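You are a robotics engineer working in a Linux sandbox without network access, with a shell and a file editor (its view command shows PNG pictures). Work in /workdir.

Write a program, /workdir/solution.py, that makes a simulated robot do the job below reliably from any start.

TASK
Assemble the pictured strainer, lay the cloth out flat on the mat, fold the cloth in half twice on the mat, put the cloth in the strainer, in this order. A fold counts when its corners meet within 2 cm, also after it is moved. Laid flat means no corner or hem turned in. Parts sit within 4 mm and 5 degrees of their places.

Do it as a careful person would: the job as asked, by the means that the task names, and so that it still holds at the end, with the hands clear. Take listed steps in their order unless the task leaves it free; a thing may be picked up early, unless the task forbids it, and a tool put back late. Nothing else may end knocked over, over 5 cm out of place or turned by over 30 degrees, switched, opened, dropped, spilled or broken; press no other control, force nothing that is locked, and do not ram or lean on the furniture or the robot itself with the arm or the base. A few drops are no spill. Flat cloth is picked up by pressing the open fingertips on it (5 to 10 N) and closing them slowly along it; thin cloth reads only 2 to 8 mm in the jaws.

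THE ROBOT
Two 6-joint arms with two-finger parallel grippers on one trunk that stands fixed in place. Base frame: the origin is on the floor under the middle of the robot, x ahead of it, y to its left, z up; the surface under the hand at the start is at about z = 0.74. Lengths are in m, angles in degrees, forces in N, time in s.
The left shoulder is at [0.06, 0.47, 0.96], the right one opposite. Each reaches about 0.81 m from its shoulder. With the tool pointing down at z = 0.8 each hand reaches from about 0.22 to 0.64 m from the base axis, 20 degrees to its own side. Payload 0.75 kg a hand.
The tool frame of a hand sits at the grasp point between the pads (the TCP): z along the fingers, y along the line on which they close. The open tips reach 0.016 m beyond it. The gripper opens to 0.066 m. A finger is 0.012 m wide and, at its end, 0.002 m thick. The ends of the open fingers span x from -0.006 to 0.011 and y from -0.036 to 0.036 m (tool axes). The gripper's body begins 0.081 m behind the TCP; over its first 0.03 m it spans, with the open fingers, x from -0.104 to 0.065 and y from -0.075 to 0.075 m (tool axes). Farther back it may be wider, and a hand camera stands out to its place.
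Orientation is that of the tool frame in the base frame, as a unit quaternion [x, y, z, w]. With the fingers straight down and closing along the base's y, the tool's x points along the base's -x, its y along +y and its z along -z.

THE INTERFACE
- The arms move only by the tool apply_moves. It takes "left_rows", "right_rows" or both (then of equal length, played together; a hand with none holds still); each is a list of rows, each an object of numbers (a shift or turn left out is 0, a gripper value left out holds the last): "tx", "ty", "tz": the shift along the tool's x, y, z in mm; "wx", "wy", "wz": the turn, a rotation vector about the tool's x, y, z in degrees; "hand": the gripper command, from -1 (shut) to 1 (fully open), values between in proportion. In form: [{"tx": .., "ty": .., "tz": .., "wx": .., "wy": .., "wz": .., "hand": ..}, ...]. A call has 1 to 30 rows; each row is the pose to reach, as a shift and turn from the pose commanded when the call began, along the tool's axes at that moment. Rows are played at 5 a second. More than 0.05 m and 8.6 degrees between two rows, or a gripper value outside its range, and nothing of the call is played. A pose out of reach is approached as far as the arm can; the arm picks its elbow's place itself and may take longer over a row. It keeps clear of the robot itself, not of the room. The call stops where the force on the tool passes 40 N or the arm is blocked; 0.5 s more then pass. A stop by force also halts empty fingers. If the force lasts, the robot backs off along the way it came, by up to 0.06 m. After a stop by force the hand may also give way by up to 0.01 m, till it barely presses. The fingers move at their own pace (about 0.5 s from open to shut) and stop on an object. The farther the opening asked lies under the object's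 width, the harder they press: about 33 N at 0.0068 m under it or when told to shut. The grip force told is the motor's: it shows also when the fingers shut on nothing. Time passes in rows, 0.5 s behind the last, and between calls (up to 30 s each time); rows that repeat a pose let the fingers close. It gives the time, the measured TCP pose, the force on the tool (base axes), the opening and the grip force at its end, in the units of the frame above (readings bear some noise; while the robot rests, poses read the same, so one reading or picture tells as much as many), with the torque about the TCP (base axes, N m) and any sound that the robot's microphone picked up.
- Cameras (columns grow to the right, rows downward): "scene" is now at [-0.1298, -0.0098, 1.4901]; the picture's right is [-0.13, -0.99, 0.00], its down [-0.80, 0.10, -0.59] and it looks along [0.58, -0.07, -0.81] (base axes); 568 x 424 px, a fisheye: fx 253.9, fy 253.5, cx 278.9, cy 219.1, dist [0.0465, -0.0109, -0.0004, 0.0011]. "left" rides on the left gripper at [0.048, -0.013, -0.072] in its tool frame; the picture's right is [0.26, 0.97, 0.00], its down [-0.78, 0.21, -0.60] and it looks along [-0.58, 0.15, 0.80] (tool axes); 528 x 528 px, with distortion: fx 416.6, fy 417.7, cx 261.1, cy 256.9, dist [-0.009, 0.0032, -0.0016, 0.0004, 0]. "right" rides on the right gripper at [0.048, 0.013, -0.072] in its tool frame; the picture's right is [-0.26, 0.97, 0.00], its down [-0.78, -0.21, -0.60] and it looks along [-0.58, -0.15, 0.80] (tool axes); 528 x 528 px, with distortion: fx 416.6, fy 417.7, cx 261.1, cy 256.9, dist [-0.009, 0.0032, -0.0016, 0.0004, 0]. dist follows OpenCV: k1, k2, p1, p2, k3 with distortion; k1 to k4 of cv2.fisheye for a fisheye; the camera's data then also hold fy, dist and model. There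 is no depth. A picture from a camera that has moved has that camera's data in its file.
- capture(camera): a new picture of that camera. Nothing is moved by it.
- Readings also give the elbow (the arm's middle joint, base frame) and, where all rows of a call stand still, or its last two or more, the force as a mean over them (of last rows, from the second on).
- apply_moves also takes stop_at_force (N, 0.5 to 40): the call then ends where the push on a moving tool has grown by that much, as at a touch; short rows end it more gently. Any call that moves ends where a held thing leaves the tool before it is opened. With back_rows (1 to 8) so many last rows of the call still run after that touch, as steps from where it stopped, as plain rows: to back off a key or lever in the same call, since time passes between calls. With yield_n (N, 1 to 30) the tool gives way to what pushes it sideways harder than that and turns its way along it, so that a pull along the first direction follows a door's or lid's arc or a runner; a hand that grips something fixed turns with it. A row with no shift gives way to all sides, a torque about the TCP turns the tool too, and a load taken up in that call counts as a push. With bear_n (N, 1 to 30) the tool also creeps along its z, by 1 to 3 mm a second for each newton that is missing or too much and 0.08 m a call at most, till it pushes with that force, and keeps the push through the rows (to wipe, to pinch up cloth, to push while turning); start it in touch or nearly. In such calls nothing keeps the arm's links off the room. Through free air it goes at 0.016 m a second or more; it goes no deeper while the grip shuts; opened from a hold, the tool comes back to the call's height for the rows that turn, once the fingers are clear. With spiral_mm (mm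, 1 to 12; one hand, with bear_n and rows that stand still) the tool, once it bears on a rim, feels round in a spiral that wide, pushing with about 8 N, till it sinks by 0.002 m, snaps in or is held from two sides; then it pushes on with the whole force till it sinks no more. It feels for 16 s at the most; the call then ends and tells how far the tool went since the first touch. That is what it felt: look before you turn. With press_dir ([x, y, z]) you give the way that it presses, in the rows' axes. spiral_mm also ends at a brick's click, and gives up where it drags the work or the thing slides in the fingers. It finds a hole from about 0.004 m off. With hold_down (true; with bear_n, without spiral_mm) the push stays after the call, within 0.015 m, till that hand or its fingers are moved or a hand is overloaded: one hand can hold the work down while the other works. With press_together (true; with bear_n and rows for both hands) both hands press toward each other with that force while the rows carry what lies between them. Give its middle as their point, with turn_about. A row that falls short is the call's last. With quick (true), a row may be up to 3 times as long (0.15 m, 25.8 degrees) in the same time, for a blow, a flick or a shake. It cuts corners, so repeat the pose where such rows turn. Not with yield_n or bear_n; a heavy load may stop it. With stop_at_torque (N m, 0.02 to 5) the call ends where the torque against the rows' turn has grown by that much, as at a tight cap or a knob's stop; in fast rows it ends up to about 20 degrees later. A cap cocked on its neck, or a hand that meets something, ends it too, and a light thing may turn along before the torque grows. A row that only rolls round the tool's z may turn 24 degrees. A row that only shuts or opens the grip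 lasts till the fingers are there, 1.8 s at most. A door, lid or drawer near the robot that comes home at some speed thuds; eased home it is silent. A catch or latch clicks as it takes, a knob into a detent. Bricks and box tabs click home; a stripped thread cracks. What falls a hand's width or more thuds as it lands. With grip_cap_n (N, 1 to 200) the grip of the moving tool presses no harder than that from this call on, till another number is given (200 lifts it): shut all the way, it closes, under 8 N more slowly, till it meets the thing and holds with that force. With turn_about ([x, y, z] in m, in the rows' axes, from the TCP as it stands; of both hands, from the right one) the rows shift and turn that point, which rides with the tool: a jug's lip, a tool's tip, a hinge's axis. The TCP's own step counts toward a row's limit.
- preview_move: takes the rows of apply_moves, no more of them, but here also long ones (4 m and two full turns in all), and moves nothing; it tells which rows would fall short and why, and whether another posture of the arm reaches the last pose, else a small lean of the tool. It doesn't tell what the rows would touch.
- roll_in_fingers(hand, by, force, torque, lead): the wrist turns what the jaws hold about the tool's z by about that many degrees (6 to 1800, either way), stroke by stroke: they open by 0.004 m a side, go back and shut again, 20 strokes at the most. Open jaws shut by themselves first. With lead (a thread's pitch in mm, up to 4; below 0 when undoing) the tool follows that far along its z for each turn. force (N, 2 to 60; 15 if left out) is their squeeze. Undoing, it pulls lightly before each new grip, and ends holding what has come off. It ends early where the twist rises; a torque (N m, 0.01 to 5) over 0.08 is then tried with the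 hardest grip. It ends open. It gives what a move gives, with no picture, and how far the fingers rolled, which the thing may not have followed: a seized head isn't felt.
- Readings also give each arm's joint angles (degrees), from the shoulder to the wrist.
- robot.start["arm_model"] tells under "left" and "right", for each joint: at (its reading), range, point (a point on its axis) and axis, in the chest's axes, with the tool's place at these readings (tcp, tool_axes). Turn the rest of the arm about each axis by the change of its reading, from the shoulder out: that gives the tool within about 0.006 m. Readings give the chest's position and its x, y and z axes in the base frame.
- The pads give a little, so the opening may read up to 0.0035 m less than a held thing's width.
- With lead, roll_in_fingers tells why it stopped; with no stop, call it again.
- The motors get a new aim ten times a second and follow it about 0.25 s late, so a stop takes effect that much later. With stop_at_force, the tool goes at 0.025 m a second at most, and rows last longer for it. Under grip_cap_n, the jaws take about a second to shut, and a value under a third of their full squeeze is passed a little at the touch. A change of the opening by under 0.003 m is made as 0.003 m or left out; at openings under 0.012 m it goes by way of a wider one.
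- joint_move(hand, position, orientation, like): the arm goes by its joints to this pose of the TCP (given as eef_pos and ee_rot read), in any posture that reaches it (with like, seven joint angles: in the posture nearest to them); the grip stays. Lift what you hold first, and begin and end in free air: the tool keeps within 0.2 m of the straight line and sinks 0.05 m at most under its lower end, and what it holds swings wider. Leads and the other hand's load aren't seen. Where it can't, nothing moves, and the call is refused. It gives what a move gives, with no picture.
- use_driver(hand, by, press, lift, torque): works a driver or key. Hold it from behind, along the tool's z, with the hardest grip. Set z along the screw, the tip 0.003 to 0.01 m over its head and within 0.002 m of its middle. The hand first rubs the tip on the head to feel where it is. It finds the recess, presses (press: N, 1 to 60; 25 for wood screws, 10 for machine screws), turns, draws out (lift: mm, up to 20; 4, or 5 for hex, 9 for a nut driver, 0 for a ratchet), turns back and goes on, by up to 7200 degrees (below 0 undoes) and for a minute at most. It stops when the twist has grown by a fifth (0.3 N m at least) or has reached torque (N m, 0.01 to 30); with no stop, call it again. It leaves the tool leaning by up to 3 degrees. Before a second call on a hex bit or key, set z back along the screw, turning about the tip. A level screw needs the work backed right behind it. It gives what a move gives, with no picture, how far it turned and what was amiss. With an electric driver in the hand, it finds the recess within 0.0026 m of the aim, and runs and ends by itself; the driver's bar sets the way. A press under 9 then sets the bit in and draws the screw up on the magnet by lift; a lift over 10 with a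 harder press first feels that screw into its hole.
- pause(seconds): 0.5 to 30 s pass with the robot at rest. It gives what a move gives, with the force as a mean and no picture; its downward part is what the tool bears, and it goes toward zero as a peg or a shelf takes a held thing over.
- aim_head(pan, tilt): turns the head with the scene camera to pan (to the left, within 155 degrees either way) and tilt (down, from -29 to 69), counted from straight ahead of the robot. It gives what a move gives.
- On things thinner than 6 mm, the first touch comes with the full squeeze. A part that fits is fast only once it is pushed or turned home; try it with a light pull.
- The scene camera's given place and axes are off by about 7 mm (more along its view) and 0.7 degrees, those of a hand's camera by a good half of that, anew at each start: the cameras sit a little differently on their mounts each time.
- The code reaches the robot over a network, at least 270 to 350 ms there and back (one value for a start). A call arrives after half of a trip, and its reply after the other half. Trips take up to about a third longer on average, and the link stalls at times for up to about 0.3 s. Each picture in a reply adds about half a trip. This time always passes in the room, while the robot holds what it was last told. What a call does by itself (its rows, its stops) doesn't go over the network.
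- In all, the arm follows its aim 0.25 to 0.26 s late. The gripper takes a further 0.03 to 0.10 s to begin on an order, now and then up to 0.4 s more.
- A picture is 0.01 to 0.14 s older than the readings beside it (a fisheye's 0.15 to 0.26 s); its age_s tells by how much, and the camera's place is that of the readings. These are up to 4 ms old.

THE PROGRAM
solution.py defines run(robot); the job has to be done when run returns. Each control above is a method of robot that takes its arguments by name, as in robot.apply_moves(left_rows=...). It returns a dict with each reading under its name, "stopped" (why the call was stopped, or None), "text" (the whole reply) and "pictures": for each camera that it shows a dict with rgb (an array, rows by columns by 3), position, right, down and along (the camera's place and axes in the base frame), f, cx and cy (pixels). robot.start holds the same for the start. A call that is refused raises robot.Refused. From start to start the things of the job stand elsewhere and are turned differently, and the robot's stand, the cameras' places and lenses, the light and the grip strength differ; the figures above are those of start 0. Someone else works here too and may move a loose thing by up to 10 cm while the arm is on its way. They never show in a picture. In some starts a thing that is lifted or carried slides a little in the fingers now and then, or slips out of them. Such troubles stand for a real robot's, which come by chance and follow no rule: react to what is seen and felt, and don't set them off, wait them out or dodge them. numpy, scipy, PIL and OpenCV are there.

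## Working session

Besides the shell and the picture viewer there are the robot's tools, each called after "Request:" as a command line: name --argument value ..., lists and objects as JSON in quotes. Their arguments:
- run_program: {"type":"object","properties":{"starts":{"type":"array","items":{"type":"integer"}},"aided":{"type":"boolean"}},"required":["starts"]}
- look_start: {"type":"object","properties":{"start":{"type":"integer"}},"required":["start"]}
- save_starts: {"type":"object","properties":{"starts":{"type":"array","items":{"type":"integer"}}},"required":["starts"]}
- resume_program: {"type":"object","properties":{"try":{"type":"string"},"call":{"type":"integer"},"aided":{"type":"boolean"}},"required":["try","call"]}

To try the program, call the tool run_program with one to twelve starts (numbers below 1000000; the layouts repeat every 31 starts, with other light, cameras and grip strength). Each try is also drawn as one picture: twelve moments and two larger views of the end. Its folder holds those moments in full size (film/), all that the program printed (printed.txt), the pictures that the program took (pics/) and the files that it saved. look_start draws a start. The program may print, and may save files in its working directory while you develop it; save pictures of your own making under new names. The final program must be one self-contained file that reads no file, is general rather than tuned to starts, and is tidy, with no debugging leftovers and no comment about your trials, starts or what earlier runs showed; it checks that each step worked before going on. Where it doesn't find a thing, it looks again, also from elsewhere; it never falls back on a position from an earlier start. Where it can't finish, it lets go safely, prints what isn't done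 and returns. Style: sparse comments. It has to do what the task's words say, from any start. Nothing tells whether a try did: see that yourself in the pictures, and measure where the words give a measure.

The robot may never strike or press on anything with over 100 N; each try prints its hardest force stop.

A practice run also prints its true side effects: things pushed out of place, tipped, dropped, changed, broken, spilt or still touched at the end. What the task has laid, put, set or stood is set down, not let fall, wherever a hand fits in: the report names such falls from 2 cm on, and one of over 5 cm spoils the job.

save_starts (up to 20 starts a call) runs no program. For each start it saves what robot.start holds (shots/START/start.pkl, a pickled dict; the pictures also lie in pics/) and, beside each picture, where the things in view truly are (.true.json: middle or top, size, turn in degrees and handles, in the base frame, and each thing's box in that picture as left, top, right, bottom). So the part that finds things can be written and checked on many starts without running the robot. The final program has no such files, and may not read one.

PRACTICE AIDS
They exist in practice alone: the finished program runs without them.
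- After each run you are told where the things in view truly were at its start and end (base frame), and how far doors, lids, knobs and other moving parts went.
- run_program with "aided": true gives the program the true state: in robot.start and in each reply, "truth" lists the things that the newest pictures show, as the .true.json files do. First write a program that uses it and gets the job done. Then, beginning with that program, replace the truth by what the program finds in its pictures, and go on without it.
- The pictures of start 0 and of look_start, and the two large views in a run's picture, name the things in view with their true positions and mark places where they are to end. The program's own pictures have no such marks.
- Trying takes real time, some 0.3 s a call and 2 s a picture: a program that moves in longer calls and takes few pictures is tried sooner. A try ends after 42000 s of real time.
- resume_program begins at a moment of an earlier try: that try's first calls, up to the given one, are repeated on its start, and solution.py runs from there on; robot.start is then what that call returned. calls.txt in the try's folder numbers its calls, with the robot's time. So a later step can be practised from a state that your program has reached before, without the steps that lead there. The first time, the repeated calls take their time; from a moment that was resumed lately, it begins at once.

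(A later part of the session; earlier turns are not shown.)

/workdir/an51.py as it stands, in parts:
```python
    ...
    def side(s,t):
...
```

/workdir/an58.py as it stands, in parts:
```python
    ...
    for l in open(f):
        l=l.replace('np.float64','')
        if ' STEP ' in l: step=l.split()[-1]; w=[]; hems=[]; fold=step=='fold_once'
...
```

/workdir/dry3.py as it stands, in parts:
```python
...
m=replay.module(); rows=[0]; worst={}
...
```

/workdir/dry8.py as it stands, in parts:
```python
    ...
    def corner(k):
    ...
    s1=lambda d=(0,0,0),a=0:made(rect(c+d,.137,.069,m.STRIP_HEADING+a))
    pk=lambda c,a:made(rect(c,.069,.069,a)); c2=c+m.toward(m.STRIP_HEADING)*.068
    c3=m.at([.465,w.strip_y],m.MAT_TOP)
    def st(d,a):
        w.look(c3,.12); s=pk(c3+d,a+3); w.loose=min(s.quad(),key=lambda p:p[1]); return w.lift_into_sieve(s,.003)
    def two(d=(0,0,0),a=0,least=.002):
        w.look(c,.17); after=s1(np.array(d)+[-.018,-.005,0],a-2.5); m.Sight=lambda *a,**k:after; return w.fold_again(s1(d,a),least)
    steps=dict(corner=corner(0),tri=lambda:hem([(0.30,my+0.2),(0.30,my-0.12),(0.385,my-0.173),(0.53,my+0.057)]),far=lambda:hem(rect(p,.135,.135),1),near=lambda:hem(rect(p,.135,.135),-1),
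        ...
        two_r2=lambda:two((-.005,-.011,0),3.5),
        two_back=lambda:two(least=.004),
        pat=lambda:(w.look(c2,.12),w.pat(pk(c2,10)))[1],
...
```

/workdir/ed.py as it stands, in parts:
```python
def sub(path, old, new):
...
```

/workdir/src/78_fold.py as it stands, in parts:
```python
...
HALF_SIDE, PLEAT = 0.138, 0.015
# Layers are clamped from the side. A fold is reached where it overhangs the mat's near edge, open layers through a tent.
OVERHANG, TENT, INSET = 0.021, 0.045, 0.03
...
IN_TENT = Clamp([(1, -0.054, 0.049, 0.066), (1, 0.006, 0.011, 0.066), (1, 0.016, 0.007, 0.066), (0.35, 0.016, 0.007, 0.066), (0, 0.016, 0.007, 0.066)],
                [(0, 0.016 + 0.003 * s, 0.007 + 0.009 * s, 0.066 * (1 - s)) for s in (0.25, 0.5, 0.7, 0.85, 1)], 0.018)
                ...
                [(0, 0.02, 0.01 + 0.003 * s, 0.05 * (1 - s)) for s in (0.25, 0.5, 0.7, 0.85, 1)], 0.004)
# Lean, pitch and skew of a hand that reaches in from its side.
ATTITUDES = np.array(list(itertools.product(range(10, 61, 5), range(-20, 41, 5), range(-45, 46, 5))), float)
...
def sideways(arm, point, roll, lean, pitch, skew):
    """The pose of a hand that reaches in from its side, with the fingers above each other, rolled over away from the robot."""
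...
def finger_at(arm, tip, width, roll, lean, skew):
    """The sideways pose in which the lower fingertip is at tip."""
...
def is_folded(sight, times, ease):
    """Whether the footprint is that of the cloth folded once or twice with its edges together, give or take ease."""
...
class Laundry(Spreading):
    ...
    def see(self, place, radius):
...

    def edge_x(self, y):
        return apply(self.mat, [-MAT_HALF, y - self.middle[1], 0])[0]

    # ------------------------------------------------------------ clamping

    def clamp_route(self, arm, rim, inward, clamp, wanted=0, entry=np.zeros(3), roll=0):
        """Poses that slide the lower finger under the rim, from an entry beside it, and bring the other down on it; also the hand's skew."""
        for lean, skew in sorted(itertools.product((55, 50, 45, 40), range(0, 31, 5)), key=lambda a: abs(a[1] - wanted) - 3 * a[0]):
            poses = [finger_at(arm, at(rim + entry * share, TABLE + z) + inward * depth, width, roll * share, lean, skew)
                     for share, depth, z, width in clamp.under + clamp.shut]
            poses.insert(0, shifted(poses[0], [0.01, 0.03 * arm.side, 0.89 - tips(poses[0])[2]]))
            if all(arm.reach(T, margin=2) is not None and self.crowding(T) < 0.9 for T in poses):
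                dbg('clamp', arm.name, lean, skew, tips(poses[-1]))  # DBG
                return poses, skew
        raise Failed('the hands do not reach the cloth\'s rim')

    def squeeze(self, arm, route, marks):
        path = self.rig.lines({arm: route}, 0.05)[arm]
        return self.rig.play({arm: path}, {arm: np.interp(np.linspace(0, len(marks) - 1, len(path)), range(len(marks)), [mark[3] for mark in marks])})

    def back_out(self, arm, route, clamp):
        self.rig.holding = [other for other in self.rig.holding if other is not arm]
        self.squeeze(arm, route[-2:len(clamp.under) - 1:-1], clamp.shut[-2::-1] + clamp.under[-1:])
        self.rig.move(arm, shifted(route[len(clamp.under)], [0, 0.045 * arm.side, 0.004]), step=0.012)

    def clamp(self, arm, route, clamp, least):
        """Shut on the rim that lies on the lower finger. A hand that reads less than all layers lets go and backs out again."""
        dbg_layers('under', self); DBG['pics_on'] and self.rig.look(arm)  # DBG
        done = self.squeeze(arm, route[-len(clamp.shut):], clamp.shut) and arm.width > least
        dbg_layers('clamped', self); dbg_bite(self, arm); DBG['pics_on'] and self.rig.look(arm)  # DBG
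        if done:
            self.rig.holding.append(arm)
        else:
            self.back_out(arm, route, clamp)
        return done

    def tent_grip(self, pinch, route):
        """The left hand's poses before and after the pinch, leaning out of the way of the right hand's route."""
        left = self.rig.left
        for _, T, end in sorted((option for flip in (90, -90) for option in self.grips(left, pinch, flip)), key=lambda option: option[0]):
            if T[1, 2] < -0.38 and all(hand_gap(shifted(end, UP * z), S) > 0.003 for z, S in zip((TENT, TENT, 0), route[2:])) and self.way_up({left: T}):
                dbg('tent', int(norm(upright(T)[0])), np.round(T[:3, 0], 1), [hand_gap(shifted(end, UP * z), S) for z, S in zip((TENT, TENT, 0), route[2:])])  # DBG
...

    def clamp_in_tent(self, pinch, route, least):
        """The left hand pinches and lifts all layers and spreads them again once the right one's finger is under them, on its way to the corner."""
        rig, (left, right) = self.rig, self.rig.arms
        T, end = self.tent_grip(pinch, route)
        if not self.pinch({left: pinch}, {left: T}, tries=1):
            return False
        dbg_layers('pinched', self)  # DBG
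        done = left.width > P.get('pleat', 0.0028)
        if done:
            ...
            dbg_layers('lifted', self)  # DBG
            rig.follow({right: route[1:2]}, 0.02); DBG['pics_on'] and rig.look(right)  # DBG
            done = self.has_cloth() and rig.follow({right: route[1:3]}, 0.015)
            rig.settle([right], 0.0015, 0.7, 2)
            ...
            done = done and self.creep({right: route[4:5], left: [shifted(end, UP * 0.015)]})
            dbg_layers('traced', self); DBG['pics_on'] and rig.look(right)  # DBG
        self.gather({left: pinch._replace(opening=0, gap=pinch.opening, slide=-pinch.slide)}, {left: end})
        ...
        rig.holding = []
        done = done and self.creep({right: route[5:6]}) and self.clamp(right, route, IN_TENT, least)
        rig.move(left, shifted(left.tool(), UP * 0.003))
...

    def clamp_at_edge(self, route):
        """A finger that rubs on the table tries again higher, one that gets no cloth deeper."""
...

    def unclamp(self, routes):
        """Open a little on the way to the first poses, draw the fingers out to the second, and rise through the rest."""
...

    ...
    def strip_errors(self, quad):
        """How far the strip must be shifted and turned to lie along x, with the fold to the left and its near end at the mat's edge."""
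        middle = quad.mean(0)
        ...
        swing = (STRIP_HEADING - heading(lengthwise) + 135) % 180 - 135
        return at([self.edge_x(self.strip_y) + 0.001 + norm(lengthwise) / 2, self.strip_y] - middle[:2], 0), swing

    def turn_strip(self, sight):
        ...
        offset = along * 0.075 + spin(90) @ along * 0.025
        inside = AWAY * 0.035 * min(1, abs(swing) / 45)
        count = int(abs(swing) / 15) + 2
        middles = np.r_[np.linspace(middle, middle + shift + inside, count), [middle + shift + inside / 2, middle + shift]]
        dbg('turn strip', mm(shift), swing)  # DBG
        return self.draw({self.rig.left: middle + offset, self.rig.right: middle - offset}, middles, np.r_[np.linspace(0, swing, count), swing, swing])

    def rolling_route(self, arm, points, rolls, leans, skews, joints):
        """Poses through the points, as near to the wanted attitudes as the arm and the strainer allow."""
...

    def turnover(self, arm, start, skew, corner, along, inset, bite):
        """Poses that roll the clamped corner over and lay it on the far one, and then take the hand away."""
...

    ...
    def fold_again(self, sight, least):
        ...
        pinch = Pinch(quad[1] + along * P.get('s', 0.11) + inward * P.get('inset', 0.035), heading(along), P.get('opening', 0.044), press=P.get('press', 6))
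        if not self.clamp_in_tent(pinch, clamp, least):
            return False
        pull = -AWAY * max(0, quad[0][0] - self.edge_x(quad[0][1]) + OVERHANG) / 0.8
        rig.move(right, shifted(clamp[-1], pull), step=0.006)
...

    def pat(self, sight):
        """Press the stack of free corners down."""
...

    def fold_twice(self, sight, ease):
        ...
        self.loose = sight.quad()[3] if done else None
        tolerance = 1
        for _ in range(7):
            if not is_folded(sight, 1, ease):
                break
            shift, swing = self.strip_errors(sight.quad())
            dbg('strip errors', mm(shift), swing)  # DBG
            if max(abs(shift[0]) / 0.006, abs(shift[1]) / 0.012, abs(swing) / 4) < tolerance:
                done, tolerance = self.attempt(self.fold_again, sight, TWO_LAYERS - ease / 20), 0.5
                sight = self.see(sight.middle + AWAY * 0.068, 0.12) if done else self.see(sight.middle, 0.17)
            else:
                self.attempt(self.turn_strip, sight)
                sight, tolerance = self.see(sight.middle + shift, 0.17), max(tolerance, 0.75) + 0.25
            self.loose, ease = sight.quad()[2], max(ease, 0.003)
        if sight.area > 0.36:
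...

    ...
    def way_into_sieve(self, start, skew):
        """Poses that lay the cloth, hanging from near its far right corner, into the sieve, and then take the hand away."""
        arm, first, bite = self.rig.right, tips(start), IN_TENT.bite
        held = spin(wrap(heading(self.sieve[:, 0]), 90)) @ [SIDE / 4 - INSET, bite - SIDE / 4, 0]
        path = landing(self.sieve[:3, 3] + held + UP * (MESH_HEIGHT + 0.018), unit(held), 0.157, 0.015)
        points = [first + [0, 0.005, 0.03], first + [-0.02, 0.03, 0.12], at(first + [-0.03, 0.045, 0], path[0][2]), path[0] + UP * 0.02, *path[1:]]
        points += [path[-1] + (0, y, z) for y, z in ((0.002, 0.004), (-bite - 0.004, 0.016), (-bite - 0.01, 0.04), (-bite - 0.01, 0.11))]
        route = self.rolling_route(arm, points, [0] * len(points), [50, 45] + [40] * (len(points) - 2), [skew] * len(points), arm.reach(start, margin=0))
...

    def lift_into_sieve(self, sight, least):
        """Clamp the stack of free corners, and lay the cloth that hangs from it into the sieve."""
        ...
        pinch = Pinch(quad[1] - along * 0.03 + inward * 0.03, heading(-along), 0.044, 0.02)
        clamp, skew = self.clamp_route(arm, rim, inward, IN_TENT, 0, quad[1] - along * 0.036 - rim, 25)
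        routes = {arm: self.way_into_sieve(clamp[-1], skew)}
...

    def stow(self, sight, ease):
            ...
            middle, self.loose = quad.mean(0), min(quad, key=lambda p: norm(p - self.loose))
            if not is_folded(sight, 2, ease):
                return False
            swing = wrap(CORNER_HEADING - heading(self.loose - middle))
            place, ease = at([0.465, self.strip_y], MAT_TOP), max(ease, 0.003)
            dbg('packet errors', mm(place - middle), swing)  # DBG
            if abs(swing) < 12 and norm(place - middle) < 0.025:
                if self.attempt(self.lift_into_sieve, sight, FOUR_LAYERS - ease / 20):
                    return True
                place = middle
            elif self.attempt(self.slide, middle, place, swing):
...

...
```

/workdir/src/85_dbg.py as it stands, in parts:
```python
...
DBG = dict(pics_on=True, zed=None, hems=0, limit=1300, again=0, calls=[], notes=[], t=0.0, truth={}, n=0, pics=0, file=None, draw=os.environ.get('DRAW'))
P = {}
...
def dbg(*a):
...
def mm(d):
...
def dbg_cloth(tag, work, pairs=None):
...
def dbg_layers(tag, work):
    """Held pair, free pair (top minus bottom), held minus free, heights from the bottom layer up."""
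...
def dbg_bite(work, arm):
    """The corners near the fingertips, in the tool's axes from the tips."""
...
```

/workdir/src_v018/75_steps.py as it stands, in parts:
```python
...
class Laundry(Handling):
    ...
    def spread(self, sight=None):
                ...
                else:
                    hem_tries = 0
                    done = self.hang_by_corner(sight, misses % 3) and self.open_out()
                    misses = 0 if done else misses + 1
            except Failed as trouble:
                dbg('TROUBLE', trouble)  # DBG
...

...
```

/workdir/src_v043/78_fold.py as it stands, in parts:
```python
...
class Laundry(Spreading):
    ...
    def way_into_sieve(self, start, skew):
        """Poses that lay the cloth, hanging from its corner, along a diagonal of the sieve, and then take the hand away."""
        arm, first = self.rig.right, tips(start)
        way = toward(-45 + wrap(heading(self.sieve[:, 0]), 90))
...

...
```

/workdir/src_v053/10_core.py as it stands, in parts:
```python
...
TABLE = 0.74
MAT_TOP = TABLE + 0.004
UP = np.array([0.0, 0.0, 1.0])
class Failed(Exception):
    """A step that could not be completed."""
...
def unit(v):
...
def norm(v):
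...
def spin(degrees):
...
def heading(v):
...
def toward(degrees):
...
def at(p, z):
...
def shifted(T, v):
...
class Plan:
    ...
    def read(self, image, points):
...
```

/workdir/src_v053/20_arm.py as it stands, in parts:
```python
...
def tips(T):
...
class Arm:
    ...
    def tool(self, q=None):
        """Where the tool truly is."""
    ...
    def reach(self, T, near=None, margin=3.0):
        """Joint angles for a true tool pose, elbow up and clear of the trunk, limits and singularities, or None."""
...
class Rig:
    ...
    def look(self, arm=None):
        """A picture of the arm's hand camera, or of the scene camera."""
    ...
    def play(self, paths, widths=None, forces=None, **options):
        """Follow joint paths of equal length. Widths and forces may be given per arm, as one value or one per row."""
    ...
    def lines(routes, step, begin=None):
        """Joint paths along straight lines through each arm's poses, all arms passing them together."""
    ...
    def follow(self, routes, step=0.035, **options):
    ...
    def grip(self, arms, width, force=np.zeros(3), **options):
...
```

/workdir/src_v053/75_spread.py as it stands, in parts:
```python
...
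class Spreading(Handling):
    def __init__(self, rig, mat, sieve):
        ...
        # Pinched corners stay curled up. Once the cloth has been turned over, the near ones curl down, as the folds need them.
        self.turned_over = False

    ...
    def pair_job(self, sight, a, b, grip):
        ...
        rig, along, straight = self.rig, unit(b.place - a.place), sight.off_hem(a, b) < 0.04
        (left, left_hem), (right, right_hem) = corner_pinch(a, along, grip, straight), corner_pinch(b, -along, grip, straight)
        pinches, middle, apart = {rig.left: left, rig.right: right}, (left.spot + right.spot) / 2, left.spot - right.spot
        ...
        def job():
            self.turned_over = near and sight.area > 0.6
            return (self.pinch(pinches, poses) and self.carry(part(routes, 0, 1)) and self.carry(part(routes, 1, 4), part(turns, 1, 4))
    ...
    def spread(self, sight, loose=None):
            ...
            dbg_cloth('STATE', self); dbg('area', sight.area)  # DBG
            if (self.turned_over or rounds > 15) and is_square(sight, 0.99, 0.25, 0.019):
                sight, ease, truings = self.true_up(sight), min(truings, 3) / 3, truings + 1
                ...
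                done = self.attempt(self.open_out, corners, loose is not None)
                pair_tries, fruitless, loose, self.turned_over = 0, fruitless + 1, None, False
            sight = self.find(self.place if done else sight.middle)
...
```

```bash
cd /workdir && cp -r src src_v055 && python3 - <<'E'
from ed import sub
import re
f='78_fold.py'
s=open('src/'+f).read()
a=s.index("# Layers are clamped from the side."); b=s.index("# Lean, pitch and skew")
s=s[:a]+'''# Open layers are clamped from the side, through a tent that the other hand lifts: its height, and how far along and in from the corner.
TENT, INSET, BITE = 0.045, 0.03, 0.018
TWO_LAYERS, FOUR_LAYERS = 0.002, 0.003
# The lower fingertip's way: the share of the rim still to trace, how far in from the rim, how high above the table, and the opening.
UNDER = [(1, -0.054, 0.049, 0.066), (1, 0.006, 0.011, 0.066), (1, 0.016, 0.007, 0.066), (0.35, 0.016, 0.007, 0.066), (0, 0.016, 0.007, 0.066)]
SHUTTING = [(0, 0.016 + 0.003 * s, 0.007 + 0.009 * s, 0.066 * (1 - s)) for s in (0.25, 0.5, 0.7, 0.85, 1)]
'''+s[b:]
a=s.index("    def edge_x("); b=s.index("    def tent_grip(")
s=s[:a]+'''    # ------------------------------------------------------------ clamping

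    def clamp_route(self, rim, inward, wanted, entry, roll):
        """Poses that slide the right hand's lower finger under the rim, from an entry beside it, and shut on it; also the hand's skew."""
        arm = self.rig.right
        for lean, skew in sorted(itertools.product((55, 50, 45, 40), range(0, 31, 5)), key=lambda a: abs(a[1] - wanted) - 3 * a[0]):
            poses = [finger_at(arm, at(rim + entry * share, TABLE + z) + inward * depth, width, roll * share, lean, skew)
                     for share, depth, z, width in UNDER + SHUTTING]
            poses.insert(0, shifted(poses[0], [0.01, -0.03, 0.89 - tips(poses[0])[2]]))
            if all(arm.reach(T, margin=2) is not None and self.crowding(T) < 0.9 for T in poses):
                dbg('clamp', arm.name, lean, skew, tips(poses[-1]), [int(np.degrees(arm.reach(T)[4])) for T in poses[:6]])  # DBG
                return poses, skew
        raise Failed('the hands do not reach the cloth\\'s rim')

    def squeeze(self, route, marks):
        arm = self.rig.right
        path = self.rig.lines({arm: route}, 0.05)[arm]
        return self.rig.play({arm: path}, {arm: np.interp(np.linspace(0, len(marks) - 1, len(path)), range(len(marks)), [mark[3] for mark in marks])})

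    def back_out(self, route):
        rig = self.rig
        rig.holding = [arm for arm in rig.holding if arm is rig.left]
        self.squeeze(route[-2:len(UNDER) - 1:-1], SHUTTING[-2::-1] + UNDER[-1:])
        rig.move(rig.right, shifted(route[len(UNDER)], [0, -0.045, 0.004]), step=0.012)

    def clamp(self, route, least):
        """Shut on the rim that lies on the lower finger. A hand that reads less than all layers lets go and backs out again."""
        arm = self.rig.right
        dbg_layers('under', self); DBG['pics_on'] and self.rig.look(arm)  # DBG
        done = self.squeeze(route[-len(SHUTTING):], SHUTTING) and arm.width > least
        dbg_layers('clamped', self); dbg_bite(self, arm)  # DBG
        if done:
            self.rig.holding.append(arm)
        else:
            self.back_out(route)
        return done

'''+s[b:]
a=s.index("    def clamp_at_edge("); b=s.index("    def unclamp(")
s=s[:a]+s[b:]
a=s.index("    def turnover("); b=s.index("    def pat(")
s=s[:a]+'''    def turnover(self, arm, start, skew, end, along):
        """Poses that roll the held corner over along the strip and lay it down at the end, and then take the hand away."""
        first, last = tips(start), at(end, MAT_TOP + 0.016)
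        s = np.array([0.08, 0.18, 0.3, 0.42, 0.54, 0.66, 0.78, 0.9, 1])
        arc = first + (last - first) * s[:, None] + np.sin(np.pi * s)[:, None] * UP * 0.095
        away = last + [(0, arm.side * y, z) for y, z in ((-0.003, 0.005), (0.026, 0.006), (0.032, 0.03), (0.032, 0.07), (0.032, 0.11))]
        for roll in (180, 165, 150):
            rolls = roll * np.r_[s + 0.08 * np.sin(2 * np.pi * s), 1, 1, 0.9, 0.8, 0.7]
            leans, skews = [60] * 7 + [55, 50, 50, 50, 45, 40, 35], skew - 2 * (skew + heading(along) * arm.side) * np.r_[s, [1] * 5]
            route = self.rolling_route(arm, np.r_[arc, away], rolls, leans, skews, arm.reach(start, margin=-3))
            if route:
                dbg('turnover', arm.name, roll, int(heading(route[-6][:3, 2])), int(norm(upright(route[-6])[0])), last)  # DBG
                return route
        raise Failed('the hands do not reach across the cloth')

    def pinch_fold(self, middle, skew):
        """While the right hand holds its corner, the left one pinches the other across the fold. Returns the routes that turn both over."""
        rig, (left, right), sight = self.rig, self.rig.arms, self.look(middle, 0.17)
        if not sight.found:
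            return None
        quad, held = sight.quad(), right.tool(right.goal)
        fold, rim, hem = unit(quad[[3, 2, 3]] - quad[[0, 1, 2]])
        dbg('pulled', mm(quad - [0, self.middle[1], 0])[:, :2].tolist()); dbg_cloth('pulled', self)  # DBG
        pinch = Pinch(at(quad[0] + fold * INSET + spin(-90) @ fold * P.get('depth', 0.016), MAT_TOP), heading(fold) - 90, 0.034, P.get('slide', 0.015), creep=0.004)
        outer = pinch.spot - toward(pinch.closing) * (pinch.slide + pinch.opening / 2 + 0.002)
        raised = [sideways(left, pinch.spot + UP * z, 0, lean, 0, -heading(fold)) for z, lean in ((0.008, 15), (0.014, 45))]
        end = quad[2] - rim * INSET + hem * BITE
        routes = {left: self.turnover(left, raised[-1], -heading(fold), end + hem * (norm(tips(raised[-1]) - tips(held)) - 0.003), fold),
                  right: self.turnover(right, held, skew, end, rim)}
        done = self.pinch({left: pinch}, {left: finger_at(left, outer, pinch.opening, 0, 5, -heading(fold))}, tries=2)
        dbg_layers('both', self); DBG['pics_on'] and rig.look(left)  # DBG
        return done and rig.move(left, *raised, step=0.005) and self.has_cloth() and routes

    def fold_again(self, sight, least, again):
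        """Clamp the strip's open near corner, pull the strip straight, take the other near corner too, and lay both on the far ones."""
        rig, quad, routes = self.rig, sight.quad(), None
        along = unit(quad[2] - quad[1])
        inward, pull = spin(90) @ along, -along * TENT
        clamp, skew = self.clamp_route(quad[1] + along * INSET, inward, 10, along * 0.072, -30)
        if not self.clamp_in_tent(Pinch(quad[1] + along * 0.11 + inward * 0.035, heading(along), 0.044), clamp, least, again):
            return False
        with contextlib.suppress(Failed):
            routes = rig.move(rig.right, shifted(clamp[-1], pull), step=0.006) and self.pinch_fold(sight.middle + pull, skew)
        if not routes:
            self.back_out([shifted(T, pull) for T in clamp])
        if not (routes and rig.follow(part(routes, 0, -5), 0.014)):
            return False
        rig.settle(rig.arms, 0.002, 1, 2)
        self.unclamp(part(routes, -5))
        return True

'''+s[b:]
open('src/'+f,'w').write(s)
sub(f,'''    def clamp_in_tent(self, pinch, route, least):''','''    def clamp_in_tent(self, pinch, route, least, again):''')
sub(f,'''        T, end = self.tent_grip(pinch, route)
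''','''        pinch = pinch._replace(opening=pinch.opening + 0.006, press=PRESS + 3) if again else pinch
        T, end = self.tent_grip(pinch, route)
''')
sub(f,"P.get('pleat', 0.0028)","0.0028")
sub(f,"self.clamp(right, route, IN_TENT, least)","self.clamp(route, least)")
sub(f,'''            rig.follow({right: route[1:2]}, 0.02); DBG['pics_on'] and rig.look(right)  # DBG
''','')
sub(f,'''            dbg_layers('traced', self); DBG['pics_on'] and rig.look(right)  # DBG''','''            dbg_layers('traced', self)  # DBG''')
sub(f,'''with the fold to the left and its near end at the mat's edge."""''','''with the fold to the left."""''')
sub(f,'''at([self.edge_x(self.strip_y) + 0.001 + norm(lengthwise) / 2, self.strip_y] - middle[:2], 0), swing''','''at([self.middle[0] + 0.005, self.strip_y] - middle[:2], 0), swing''')
sub(f,'''        inside = AWAY * 0.035 * min(1, abs(swing) / 45)
        count = int(abs(swing) / 15) + 2
        middles = np.r_[np.linspace(middle, middle + shift + inside, count), [middle + shift + inside / 2, middle + shift]]
''','''        count = int(abs(swing) / 15) + 3
''')
sub(f,'''middles, np.r_[np.linspace(0, swing, count), swing, swing])''','''np.linspace(middle, middle + shift, count), np.linspace(0, swing, count))''')
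sub(f,'''        tolerance = 1
        for _ in range(7):
            if not is_folded(sight, 1, ease):
                break''','''        tolerance, tries = 1, 0
        for rounds in range(7):
            if not is_folded(sight, 1, max(ease, 0.003) if rounds else ease):
                break''')
sub(f,'''            if max(abs(shift[0]) / 0.006, abs(shift[1]) / 0.012, abs(swing) / 4) < tolerance:
                done, tolerance = self.attempt(self.fold_again, sight, TWO_LAYERS - ease / 20), 0.5
                sight = self.see(sight.middle + AWAY * 0.068, 0.12) if done else self.see(sight.middle, 0.17)''','''            if max(norm(shift) / 0.013, abs(swing) / 4) < tolerance:
                done, tolerance, tries = self.attempt(self.fold_again, sight, TWO_LAYERS - ease / 20, tries % 2), 1, tries + 1
                sight = self.see(sight.middle + AWAY * 0.02, 0.12) if done else self.see(sight.middle, 0.17)''')
sub(f,'''max(tolerance, 0.75) + 0.25
            self.loose, ease = sight.quad()[2], max(ease, 0.003)''','''tolerance + 0.25 * (rounds > 0)
            self.loose = sight.quad()[2]''')
sub(f,"arm, first, bite = self.rig.right, tips(start), IN_TENT.bite","arm, first = self.rig.right, tips(start)")
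sub(f,"bite - SIDE / 4, 0]","BITE - SIDE / 4, 0]")
sub(f,"((0.002, 0.004), (-bite - 0.004, 0.016), (-bite - 0.01, 0.04), (-bite - 0.01, 0.11))","((0.002, 0.004), (-0.022, 0.016), (-0.028, 0.04), (-0.028, 0.11))")
sub(f,"def lift_into_sieve(self, sight, least):","def lift_into_sieve(self, sight, least, again):")
sub(f,"self.clamp_route(arm, rim, inward, IN_TENT, 0, quad[1] - along * 0.036 - rim, 25)","self.clamp_route(rim, inward, 0, quad[1] - along * 0.036 - rim, 25)")
sub(f,'''        if not self.clamp_in_tent(pinch, clamp, least):
            return False
        rig.park''','''        if not self.clamp_in_tent(pinch, clamp, least, again):
            return False
        rig.park''')
sub(f,'''        for _ in range(7):
            quad = sight.quad()
            middle, self.loose''','''        tries = 0
        for rounds in range(7):
            quad = sight.quad()
            middle, self.loose''')
sub(f,"            if not is_folded(sight, 2, ease):\n                return False","            if not is_folded(sight, 2, max(ease, 0.003) if rounds else ease):\n                return False")
sub(f,"place, ease = at([0.465, self.strip_y], MAT_TOP), max(ease, 0.003)","place = at([min(0.465, 0.485 - 0.65 * self.strip_y), self.strip_y], MAT_TOP)")
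sub(f,'''FOUR_LAYERS - ease / 20):
                    return True
                place = middle''','''FOUR_LAYERS - ease / 20, tries % 2):
                    return True
                place, tries = middle, tries + 1''')
f='75_spread.py'
sub(f,'''        (left, left_hem), (right, right_hem) = corner_pinch''','''        grip = (P.get('inset', 0.035) if straight and sight.area > 0.6 else grip[0], *grip[1:])
        (left, left_hem), (right, right_hem) = corner_pinch''')
s=open('src/'+f).read()
s=s.replace("self.turned_over = False","self.turnings = 0").replace("self.turned_over = near and sight.area > 0.6","self.turnings = self.turnings + 1 if near and sight.area > 0.6 else 0").replace("(self.turned_over or rounds > 15)","(self.turnings >= P.get('passes', 1) or rounds > 15)").replace("self.turned_over = 0, fruitless + 1, None, False","self.turnings = 0, fruitless + 1, None, 0")
open('src/'+f,'w').write(s)
s=open('dry8.py').read()
s=s.replace("c3=m.at([.465,w.strip_y],m.MAT_TOP)","c3=m.at([min(.465,.485-.65*w.strip_y),w.strip_y],m.MAT_TOP)").replace("lift_into_sieve(s,.003)","lift_into_sieve(s,.003,a>0)").replace("fold_again(s1(d,a),least)","fold_again(s1(d,a),least,a>0)").replace("[-.018,-.005,0]","[-.045,-.007,0]").replace("c2=c+m.toward(m.STRIP_HEADING)*.068","c2=c+m.toward(m.STRIP_HEADING)*.023")
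s=s.replace("two_back=","two_f=lambda:two((.013,0,0),-3.5),two_n=lambda:two((-.013,0,0),3.5),\n        two_back=").replace(".019",".024")
open('dry8.py','w').write(s)
E
grep -n "turned_over\|turnings" src/*.py; python3 build.py src/90_main.py && (timeout 570 python3 dry8.py -0.05 0 near far turn two pat slide stow > /tmp/d1.txt 2>&1 & DBGLOG=/tmp/dbg2.txt timeout 570 python3 dry8.py 0.05 0.1 near far turn two pat slide stow > /tmp/d2.txt 2>&1; wait; cat /tmp/d1.txt /tmp/d2.txt | cut -c1-150)
```

```text
src/75_spread.py:61:        self.turnings = 0
src/75_spread.py:200:            self.turnings = self.turnings + 1 if near and sight.area > 0.6 else 0
src/75_spread.py:268:        self.turnings = 0
src/75_spread.py:271:            if (self.turnings >= P.get('passes', 1) or rounds > 15) and is_square(sight, 0.99, 0.25, 0.019):
src/75_spread.py:283:                pair_tries, fruitless, loose, self.turnings = 0, fruitless + 1, None, 0
-0.05 far True rows 117 cpu 2.6 {'jump': 0.176, 'gap': 0.011}
-0.05 near True rows 117 cpu 4.0 {'jump': 0.157, 'gap': 0.012}
-0.05 turn True rows 74 cpu 7.3 {'jump': 0.188, 'gap': 0.011}
-0.05 turn_2 True rows 67 cpu 7.3 {'jump': 0.187, 'gap': 0.011}
-0.05 turn_3 True rows 76 cpu 8.2 {'jump': 0.133, 'gap': 0.011}
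-0.05 turn_b True rows 63 cpu 3.3 {'jump': 0.191, 'gap': 0.012}
-0.05 two True rows 209 cpu 0.8 {'jump': 0.42, 'gap': 0.008}
-0.05 two_l True rows 215 cpu 0.8 {'jump': 0.469, 'gap': 0.01}
-0.05 two_r True rows 216 cpu 0.8 {'jump': 0.374, 'gap': 0.006}
-0.05 two_r2 True rows 214 cpu 0.8 {'jump': 0.505, 'gap': 0.008}
-0.05 two_f True rows 218 cpu 0.8 {'jump': 0.346, 'gap': 0.006}
-0.05 two_n True rows 217 cpu 0.8 {'jump': 0.513, 'gap': 0.01}
-0.05 two_back False rows 135 cpu 0.5 {'jump': 0.149, 'gap': 0.008}
-0.05 pat True rows 62 cpu 0.7 {'jump': 0.231, 'gap': 0.014}
-0.05 slide True rows 70 cpu 0.6 {'jump': 0.124, 'gap': 0.014}
-0.05 slide_b True rows 59 cpu 0.6 {'jump': 0.199, 'gap': 0.015}
-0.05 stow True rows 200 cpu 0.7 {'jump': 0.137, 'gap': 0.003}
-0.05 stow_l True rows 198 cpu 1.0 {'jump': 0.203, 'gap': 0.004}
-0.05 stow_r True rows 196 cpu 0.6 {'jump': 0.165, 'gap': 0.003}
-0.05 stow_f FAILED the hands do not reach the cloth's rim rows 14 cpu 0.5 {'jump': 0.088, 'gap': 0.015}
-0.05 stow_n True rows 183 cpu 0.7 {'jump': 0.186, 'gap': 0.003}
0.0 far True rows 119 cpu 2.7 {'jump': 0.156, 'gap': 0.013}
0.0 near True rows 116 cpu 4.3 {'jump': 0.149, 'gap': 0.011}
0.0 turn True rows 77 cpu 8.8 {'jump': 0.217, 'gap': 0.011}
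0.0 turn_2 True rows 67 cpu 7.4 {'jump': 0.215, 'gap': 0.011}
0.0 turn_3 True rows 75 cpu 7.1 {'jump': 0.144, 'gap': 0.011}
0.0 turn_b True rows 64 cpu 3.0 {'jump': 0.203, 'gap': 0.011}
0.0 two True rows 210 cpu 0.8 {'jump': 0.426, 'gap': 0.008}
0.0 two_l True rows 212 cpu 0.8 {'jump': 0.473, 'gap': 0.01}
0.0 two_r True rows 217 cpu 0.8 {'jump': 0.379, 'gap': 0.006}
0.0 two_r2 True rows 213 cpu 0.8 {'jump': 0.504, 'gap': 0.007}
0.0 two_f True rows 217 cpu 0.8 {'jump': 0.347, 'gap': 0.006}
0.0 two_n True rows 214 cpu 0.8 {'jump': 0.526, 'gap': 0.01}
0.0 two_back False rows 132 cpu 0.5 {'jump': 0.131, 'gap': 0.008}
0.0 pat True rows 63 cpu 0.6 {'jump': 0.2, 'gap': 0.019}
0.0 slide True rows 58 cpu 0.5 {'jump': 0.198, 'gap': 0.019}
0.0 slide_b True rows 37 cpu 0.5 {'jump': 0.118, 'gap': 0.435}
0.0 stow True rows 179 cpu 0.7 {'jump': 0.167, 'gap': 0.003}
0.0 stow_l True rows 193 cpu 0.7 {'jump': 0.186, 'gap': 0.004}
0.0 stow_r FAILED the hands do not reach the cloth's corner rows 17 cpu 0.4 {'jump': 0.118, 'gap': 0.345}
0.0 stow_f True rows 179 cpu 0.7 {'jump': 0.184, 'gap': 0.004}
0.0 stow_n True rows 193 cpu 0.7 {'jump': 0.194, 'gap': 0.003}
0.05 far True rows 117 cpu 2.4 {'jump': 0.151, 'gap': 0.011}
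0.05 near True rows 118 cpu 3.9 {'jump': 0.145, 'gap': 0.013}
0.05 turn True rows 71 cpu 6.8 {'jump': 0.247, 'gap': 0.011}
0.05 turn_2 True rows 69 cpu 6.1 {'jump': 0.248, 'gap': 0.011}
0.05 turn_3 True rows 76 cpu 6.8 {'jump': 0.248, 'gap': 0.011}
0.05 turn_b True rows 56 cpu 3.5 {'jump': 0.178, 'gap': 0.011}
0.05 two True rows 212 cpu 0.8 {'jump': 0.401, 'gap': 0.008}
0.05 two_l True rows 219 cpu 0.9 {'jump': 0.44, 'gap': 0.01}
0.05 two_r True rows 224 cpu 1.8 {'jump': 0.363, 'gap': 0.002, 'gather1956': 0.002, 'clamp_in_tent2445': 0.002}
0.05 two_r2 True rows 220 cpu 0.8 {'jump': 0.484, 'gap': 0.003}
0.05 two_f True rows 224 cpu 0.8 {'jump': 0.335, 'gap': 0.006}
0.05 two_n True rows 223 cpu 0.8 {'jump': 0.487, 'gap': 0.005}
0.05 two_back False rows 139 cpu 0.5 {'jump': 0.121, 'gap': 0.008}
0.05 pat True rows 65 cpu 0.7 {'jump': 0.128, 'gap': 0.024}
0.05 slide True rows 43 cpu 0.4 {'jump': 0.124, 'gap': 0.482}
0.05 slide_b True rows 37 cpu 0.5 {'jump': 0.134, 'gap': 0.448}
0.05 stow True rows 178 cpu 0.7 {'jump': 0.275, 'gap': 0.003}
0.05 stow_l True rows 188 cpu 0.8 {'jump': 0.287, 'gap': 0.004}
0.05 stow_r FAILED the hands do not reach the cloth's corner rows 15 cpu 0.5 {'jump': 0.134, 'gap': 0.313}
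0.05 stow_f True rows 177 cpu 0.8 {'jump': 0.211, 'gap': 0.004}
0.05 stow_n True rows 191 cpu 0.7 {'jump': 0.211, 'gap': 0.003}
0.1 far FAILED no two corners of the cloth are in reach rows 14 cpu 1.0 {'jump': 0.1, 'gap': 0.019}
0.1 near True rows 99 cpu 4.1 {'jump': 0.139, 'gap': 0.013}
0.1 turn True rows 69 cpu 4.8 {'jump': 0.239, 'gap': 0.012}
0.1 turn_2 True rows 69 cpu 4.5 {'jump': 0.213, 'gap': 0.013}
0.1 turn_3 True rows 73 cpu 5.2 {'jump': 0.207, 'gap': 0.011}
0.1 turn_b True rows 49 cpu 2.2 {'jump': 0.228, 'gap': 0.013}
Traceback (most recent call last):
  File "/workdir/dry8.py", line 49, in <module>
    try: r=f()
           ~^^
  File "/workdir/dry8.py", line 27, in two
    w.look(c,.17); after=s1(np.array(d)+[-.045,-.007,0],a-2.5); m.Sight=lambda *a,**k:after; return w.fold_again(s1(d,a),least,a>0)
                                                                                                    ~~~~~~~~~~~~^^^^^^^^^^^^^^^^^^^
  File "/workdir/solution.py", line 2563, in fold_again
    clamp, skew = self.clamp_route(quad[1] + along * INSET, inward, 10, along * 0.072, -30)
                  ~~~~~~~~~~~~~~~~^^^^^^^^^^^^^^^^^^^^^^^^^^^^^^^^^^^^^^^^^^^^^^^^^^^^^^^^^
  File "/workdir/solution.py", line 2390, in clamp_route
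    dbg('clamp', arm.name, lean, skew, tips(poses[-1]), [int(np.degrees(arm.reach(T)[4])) for T in poses[:6]])  # DBG
                                                                        ~~~~~~~~~~~~^^^
TypeError: 'NoneType' object is not subscriptable
```

```bash
cd /workdir && sed -i 's/np.degrees(arm.reach(T)\[4\])/np.degrees(arm.reach(T, margin=2)[4])/' src/78_fold.py && python3 build.py src/90_main.py && python3 dry8.py two stow pat slide | grep "^0.1\|FAILED" | cut -c1-150; grep "=====\|\] clamp\|\] tent\|turnover" /tmp/dbg.txt | sed 's/np.float64//g; s/\[0 0s p0\]//' | awk '/=====/{printf "\n"} {printf "%s |", substr($0,1,62)}' | grep -v "pat\|slide\|back" | cut -c1-260; sed -n 60,100p src/20_arm.py
```

```text
-0.05 stow_f FAILED the hands do not reach the cloth's rim rows 14 cpu 0.4 {'jump': 0.088, 'gap': 0.015}
0 stow_r FAILED the hands do not reach the cloth's corner rows 17 cpu 0.4 {'jump': 0.118, 'gap': 0.345}
0.05 stow_r FAILED the hands do not reach the cloth's corner rows 15 cpu 0.4 {'jump': 0.134, 'gap': 0.313}
0.1 two True rows 218 cpu 1.2 {'jump': 0.404, 'gap': 0.004}
0.1 two_l True rows 225 cpu 1.5 {'jump': 0.439, 'gap': 0.01}
0.1 two_r False rows 158 cpu 2.4 {'jump': 0.176, 'gap': 0.004}
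0.1 two_r2 True rows 209 cpu 1.5 {'jump': 0.467, 'gap': 0.0, 'clamp_in_tent2443': 0.001}
0.1 two_f True rows 225 cpu 1.1 {'jump': 0.335, 'gap': 0.005}
0.1 two_n True rows 221 cpu 1.0 {'jump': 0.489, 'gap': 0.003}
0.1 two_back False rows 140 cpu 0.6 {'jump': 0.164, 'gap': 0.004}
0.1 pat True rows 66 cpu 1.0 {'jump': 0.121, 'gap': 0.022}
0.1 slide True rows 50 cpu 0.3 {'jump': 0.123, 'gap': 0.497}
0.1 slide_b True rows 36 cpu 0.4 {'jump': 0.111, 'gap': 0.485}
0.1 stow True rows 182 cpu 0.7 {'jump': 0.295, 'gap': 0.003}
0.1 stow_l FAILED the hands do not reach the cloth's rim rows 14 cpu 0.4 {'jump': 0.098, 'gap': 0.304}
0.1 stow_r FAILED the hands do not reach the cloth's corner rows 4 cpu 0.5 {'jump': 0.094, 'gap': 0.304}
0.1 stow_f FAILED the hands do not reach the cloth's rim rows 4 cpu 0.3 {'jump': 0.094, 'gap': 0.304}
0.1 stow_n True rows 183 cpu 0.7 {'jump': 0.218, 'gap': 0.002, 'clamp_in_tent2443': 0.002}

 ===== -0.05 two | clamp right 55 10 [ 0.3615 -0.0481  0.7576] [63, 57, 52, 52,  | tent 24 [-0.1  0.9 -0.4] [(0.01690123351537348), (0.011412460 | turnover left 180 -90 50 [0.5257 0.0518 0.76  ] | turnover right 180 85 50 [ 0.5285 -0.0472  0.76  ] |
 ===== -0.05 two_l | clamp right 55 10 [ 0.3702 -0.0434  0.7576] [63, 57, 52, 52,  | tent 24 [-0.1  0.9 -0.4] [(0.01530819232397788), (0.010276081 | turnover left 180 -85 50 [0.5267 0.0719 0.76  ] | turnover right 180 90 50 [ 0.5357 -0.0299  0.76  ] |
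 ===== -0.05 two_r | clamp right 55 10 [ 0.3539 -0.0531  0.7576] [63, 57, 52, 51,  | tent 24 [-0.   0.9 -0.4] [(0.018530452068687645), (0.01262835 | turnover left 180 -90 50 [0.5234 0.032  0.76  ] | turnover right 180 75 50 [ 0.5206 -0.0652  0.76  ] |
 ===== -0.05 two_r2 | clamp right 55 10 [ 0.3602 -0.0654  0.7576] [64, 58, 53, 52,  | tent 24 [-0.1  0.9 -0.4] [(0.015308192723252383), (0.01027608 | turnover left 180 -85 50 [0.5167 0.0499 0.76  ] | turnover right 180 90 50 [ 0.5257 -0.0519  0.76  ] |
 ===== -0.05 two_f | clamp right 55 10 [ 0.3719 -0.0421  0.7576] [63, 57, 53, 52,  | tent 24 [-0.   0.9 -0.4] [(0.01853045214466821), (0.012628355 | turnover left 180 -90 50 [0.5414 0.043  0.76  ] | turnover right 180 75 50 [ 0.5386 -0.0542  0.76  ] |
 ===== -0.05 two_n | clamp right 55 10 [ 0.3522 -0.0544  0.7576] [63, 56, 52, 51,  | tent 24 [-0.1  0.9 -0.4] [(0.015308191924703441), (0.01027608 | turnover left 180 -85 50 [0.5087 0.0609 0.76  ] | turnover right 180 90 50 [ 0.5177 -0.0409  0.76  ] |
 ===== -0.05 stow | clamp right 55 0 [ 0.5069 -0.0389  0.7576] [56, 50, 46, 45, 4 | tent 27 [-0.1  0.9 -0.5] [(0.00844162063421297), (0.003458649 |
 ===== -0.05 stow_l | clamp right 55 0 [ 0.5153 -0.0061  0.7576] [56, 51, 45, 45, 4 | tent 31 [-0.2  0.8 -0.5] [(0.013939748838215653), (0.00751743 |
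 ===== -0.05 stow_r | clamp right 55 0 [ 0.4969 -0.0702  0.7576] [55, 50, 46, 46, 4 | tent 40 [ 0.1  0.8 -0.6] [(0.008224926774798337), (0.00331959 |
 ===== -0.05 stow_f |
 ===== -0.05 stow_n | clamp right 55 0 [ 0.4729 -0.0462  0.7576] [52, 47, 43, 43, 4 | tent 40 [ 0.1  0.8 -0.6] [(0.008224936888281176), (0.00331960 |
 ===== 0 two | clamp right 55 10 [ 0.3615 -0.0091  0.7576] [60, 55, 50, 50,  | tent 24 [-0.1  0.9 -0.4] [(0.016901233919201564), (0.01141246 | turnover left 180 -90 50 [0.5257 0.0908 0.76  ] | turnover right 180 85 50 [ 0.5285 -0.0082  0.76  ] |
 ===== 0 two_l | clamp right 55 10 [ 0.3702 -0.0044  0.7576] [61, 55, 51, 50,  | tent 24 [-0.1  0.9 -0.4] [(0.015308193122526863), (0.01027608 | turnover left 180 -85 50 [0.5267 0.1109 0.76  ] | turnover right 180 90 54 [0.5357 0.0091 0.76  ] |
 ===== 0 two_r | clamp right 55 10 [ 0.3539 -0.0141  0.7576] [60, 54, 50, 50,  | tent 24 [-0.   0.9 -0.4] [(0.018530452701859417), (0.01262835 | turnover left 180 -90 50 [0.5234 0.071  0.76  ] | turnover right 180 75 50 [ 0.5206 -0.0262  0.76  ] |
 ===== 0 two_r2 | clamp right 50 10 [ 0.3601 -0.0263  0.7575] [59, 52, 48, 47,  | tent 24 [-0.1  0.9 -0.4] [(0.01231789317828323), (0.007428313 | turnover left 180 -85 50 [0.5167 0.0887 0.76  ] | turnover right 180 90 50 [ 0.5257 -0.0129  0.76  ] |
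 ===== 0 two_f | clamp right 55 10 [ 0.3719 -0.0031  0.7576] [61, 55, 51, 50,  | tent 24 [-0.   0.9 -0.4] [(0.018530452752513166), (0.01262835 | turnover left 180 -90 50 [0.5414 0.082  0.76  ] | turnover right 180 75 50 [ 0.5386 -0.0152  0.76  ] |
 ===== 0 two_n | clamp right 55 10 [ 0.3522 -0.0154  0.7576] [60, 54, 50, 49,  | tent 24 [-0.1  0.9 -0.4] [(0.01530819272325237), (0.010276081 | turnover left 180 -85 50 [0.5087 0.0999 0.76  ] | turnover right 180 90 50 [ 0.5177 -0.0019  0.76  ] |
 ===== 0 stow | clamp right 55 0 [0.4965 0.0001 0.7576] [52, 47, 43, 42, 45,  | tent 27 [-0.1  0.9 -0.5] [(0.008441619243738607), (0.00345864 |
 ===== 0 stow_l | clamp right 55 0 [0.5049 0.0329 0.7576] [53, 48, 43, 42, 45,  | tent 31 [-0.2  0.8 -0.5] [(0.013939763425476903), (0.00751744 |
 ===== 0 stow_r | clamp right 55 15 [ 0.4862 -0.0312  0.7576] [65, 59, 56, 56,  |
 ===== 0 stow_f | clamp right 50 0 [0.5289 0.0091 0.7575] [56, 49, 44, 43, 48,  | tent 32 [-0.2  0.8 -0.5] [(0.010700861484182748), (0.00631106 |
 ===== 0 stow_n | clamp right 55 0 [ 0.4625 -0.0072  0.7576] [48, 44, 40, 40, 4 | tent 40 [ 0.1  0.8 -0.6] [(0.008224931988596172), (0.00331960 |
 ===== 0.05 two | clamp right 55 10 [0.3615 0.0299 0.7576] [58, 53, 49, 48, 45, | tent 24 [-0.1  0.9 -0.4] [(0.016901234323029698), (0.01141246 | turnover left 180 -90 50 [0.5257 0.1298 0.76  ] | turnover right 180 85 54 [0.5285 0.0308 0.76  ] |
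 ===== 0.05 two_l | clamp right 55 10 [0.3702 0.0346 0.7576] [59, 53, 49, 49, 46, | tent 24 [-0.1  0.9 -0.4] [(0.01530819232397785), (0.010276081 | turnover left 180 -85 50 [0.5267 0.1499 0.76  ] | turnover right 180 78 55 [0.5357 0.0481 0.76  ] |
 ===== 0.05 two_r | clamp right 50 25 [0.3536 0.0249 0.7575] [71, 64, 61, 61, 57, | tent 27 [-0.   0.9 -0.5] [(0.024319688308066353), (0.01844581 | turnover left 180 -90 50 [0.5234 0.1099 0.76  ] | turnover right 165 65 50 [0.5206 0.0128 0.76  ] |
 ===== 0.05 two_r2 | clamp right 45 10 [0.3601 0.0128 0.7574] [57, 49, 46, 46, 41, | tent 27 [-0.1  0.9 -0.5] [(0.011645563501027124), (0.00433481 | turnover left 180 -85 50 [0.5167 0.1276 0.76  ] | turnover right 180 90 54 [0.5257 0.0261 0.76  ] |
 ===== 0.05 two_f | clamp right 55 10 [0.3719 0.0359 0.7576] [58, 53, 50, 49, 46, | tent 24 [-0.   0.9 -0.4] [(0.018530452423263746), (0.01262835 | turnover left 180 -90 50 [0.5414 0.121  0.76  ] | turnover right 180 75 54 [0.5386 0.0238 0.76  ] |
 ===== 0.05 two_n | clamp right 55 20 [0.352  0.0235 0.7576] [68, 62, 58, 58, 54, | tent 24 [-0.1  0.9 -0.4] [(0.020047626180365652), (0.01379678 | turnover left 180 -85 50 [0.5087 0.1389 0.76  ] | turnover right 180 80 54 [0.5177 0.0371 0.76  ] |
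 ===== 0.05 stow | clamp right 55 10 [0.471  0.0391 0.7576] [57, 52, 48, 48, 52, | tent 36 [-0.   0.8 -0.6] [(0.0073549372271799335), (0.0030065 |
 ===== 0.05 stow_l | clamp right 55 0 [0.4795 0.0719 0.7576] [48, 43, 39, 38, 41,  | tent 32 [-0.2  0.8 -0.5] [(0.013939767159489028), (0.00751744 |
 ===== 0.05 stow_r | clamp right 45 5 [0.461  0.0081 0.7574] [49, 42, 39, 39, 44,  |
 ===== 0.05 stow_f | clamp right 50 0 [0.5035 0.0481 0.7575] [51, 45, 40, 40, 45,  | tent 32 [-0.2  0.8 -0.5] [(0.010700844240668993), (0.00631104 |
 ===== 0.05 stow_n | clamp right 55 0 [0.4372 0.0318 0.7576] [43, 40, 36, 36, 38,  | tent 40 [ 0.1  0.8 -0.6] [(0.008224933412413633), (0.00331960 |
 ===== 0.1 two | clamp right 50 25 [0.3611 0.071  0.7575] [71, 65, 64, 65, 59, | tent 28 [-0.1  0.9 -0.5] [(0.022606806457325435), (0.01708522 | turnover left 180 -90 50 [0.5257 0.1707 0.76  ] | turnover right 180 62 55 [0.5285 0.0718 0.76  ] |
 ===== 0.1 two_l | clamp right 55 10 [0.3702 0.0756 0.7576] [57, 52, 49, 48, 44, | tent 24 [-0.1  0.9 -0.4] [(0.01530819372731818), (0.010276082 | turnover left 180 -85 50 [0.5267 0.1909 0.76  ] | turnover right 165 67 55 [0.5357 0.0891 0.76  ] |
 ===== 0.1 two_r | clamp right 45 25 [0.3535 0.0661 0.7574] [69, 62, 62, 63, 57, | tent 31 [-0.   0.8 -0.5] [(0.02389288655354134), (0.017385226 | turnover left 180 -90 50 [0.5234 0.1508 0.76  ] |
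 ===== 0.1 two_r2 | clamp right 40 10 [0.3601 0.0539 0.7573] [57, 49, 48, 49, 43, | tent 31 [-0.1  0.8 -0.5] [(0.009006259227834002), (0.00380639 | turnover left 180 -85 50 [0.5168 0.1685 0.76  ] | turnover right 165 78 51 [0.5257 0.0671 0.76  ] |
 ===== 0.1 two_f | clamp right 45 10 [0.3719 0.0772 0.7574] [56, 49, 49, 50, 44, | tent 28 [-0.   0.9 -0.5] [(0.015100817376761761), (0.00651633 | turnover left 180 -90 50 [0.5414 0.1617 0.76  ] | turnover right 180 62 55 [0.5386 0.0648 0.76  ] |
 ===== 0.1 two_n | clamp right 45 10 [0.3521 0.0648 0.7574] [55, 48, 46, 46, 41, | tent 28 [-0.1  0.9 -0.5] [(0.011645563918203589), (0.00433481 | turnover left 180 -85 50 [0.5087 0.1796 0.76  ] | turnover right 180 77 55 [0.5177 0.0781 0.76  ] |
 ===== 0.1 stow | clamp right 45 0 [0.4445 0.0804 0.7574] [42, 35, 33, 34, 39,  | tent 44 [-0.   0.7 -0.7] [(0.007047207930349868), (0.00309491 |
 ===== 0.1 stow_l |
 ===== 0.1 stow_r | clamp right 40 0 [0.4345 0.0492 0.7573] [42, 33, 33, 34, 39,  |
 ===== 0.1 stow_f |
 ===== 0.1 stow_n | clamp right 55 5 [0.4104 0.0728 0.7576] [43, 39, 37, 36, 39,  | tent 44 [ 0.1  0.7 -0.7] [(0.008141104698025944), (0.00301104 |
        self.fingers = None

    def set_errors(self, errors):
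        self.base = nudged(pose(self.shoulder), errors[:6]) @ pose(-self.shoulder)
        self.zeros = errors[6:12]
        self.mount = nudged(self.given_mount, errors[12:])

    def chain(self, q):
        R, t = np.eye(3), np.zeros(3)
        points, axes = np.empty((6, 3)), np.empty((6, 3))
        for i in range(6):
            points[i], axes[i] = R @ self.points[i] + t, R @ self.axes[i]
            Q = turn(axes[i] * (q[i] - self.home[i]))
            R, t = Q @ R, Q @ (t - points[i]) + points[i]
        return pose(t, R) @ self.tcp, points, axes

    def jacobian(self, q):
        T, points, axes = self.chain(q)
        return T, np.r_[np.cross(axes, T[:3, 3] - points).T, axes.T]

    def solve(self, target, q):
        """Joint angles that put the nominal chain at the target, or None."""
        for _ in range(30):
            T, J = self.jacobian(q)
            error = difference(target, T)
            if np.abs(error).max() < 2e-5:
                return q
            step = np.linalg.solve(J.T @ J + 1e-6 * np.eye(6), J.T @ error)
            q = q + step * min(1, 0.6 / np.abs(step).max())
        return None

    def tool(self, q=None):
        """Where the tool truly is."""
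        return self.base @ self.chain((self.q if q is None else q) + self.zeros)[0]

    def reach(self, T, near=None, margin=3.0):
        """Joint angles for a true tool pose, elbow up and clear of the trunk, limits and singularities, or None."""
        target = inverse(self.base) @ T
        wrist = apply(target, [0, 0, -norm(self.points[4] - self.tcp[:3, 3])])
        if (np.abs(wrist) < [0.18, 0.25, 1.09]).all():
            return None
```

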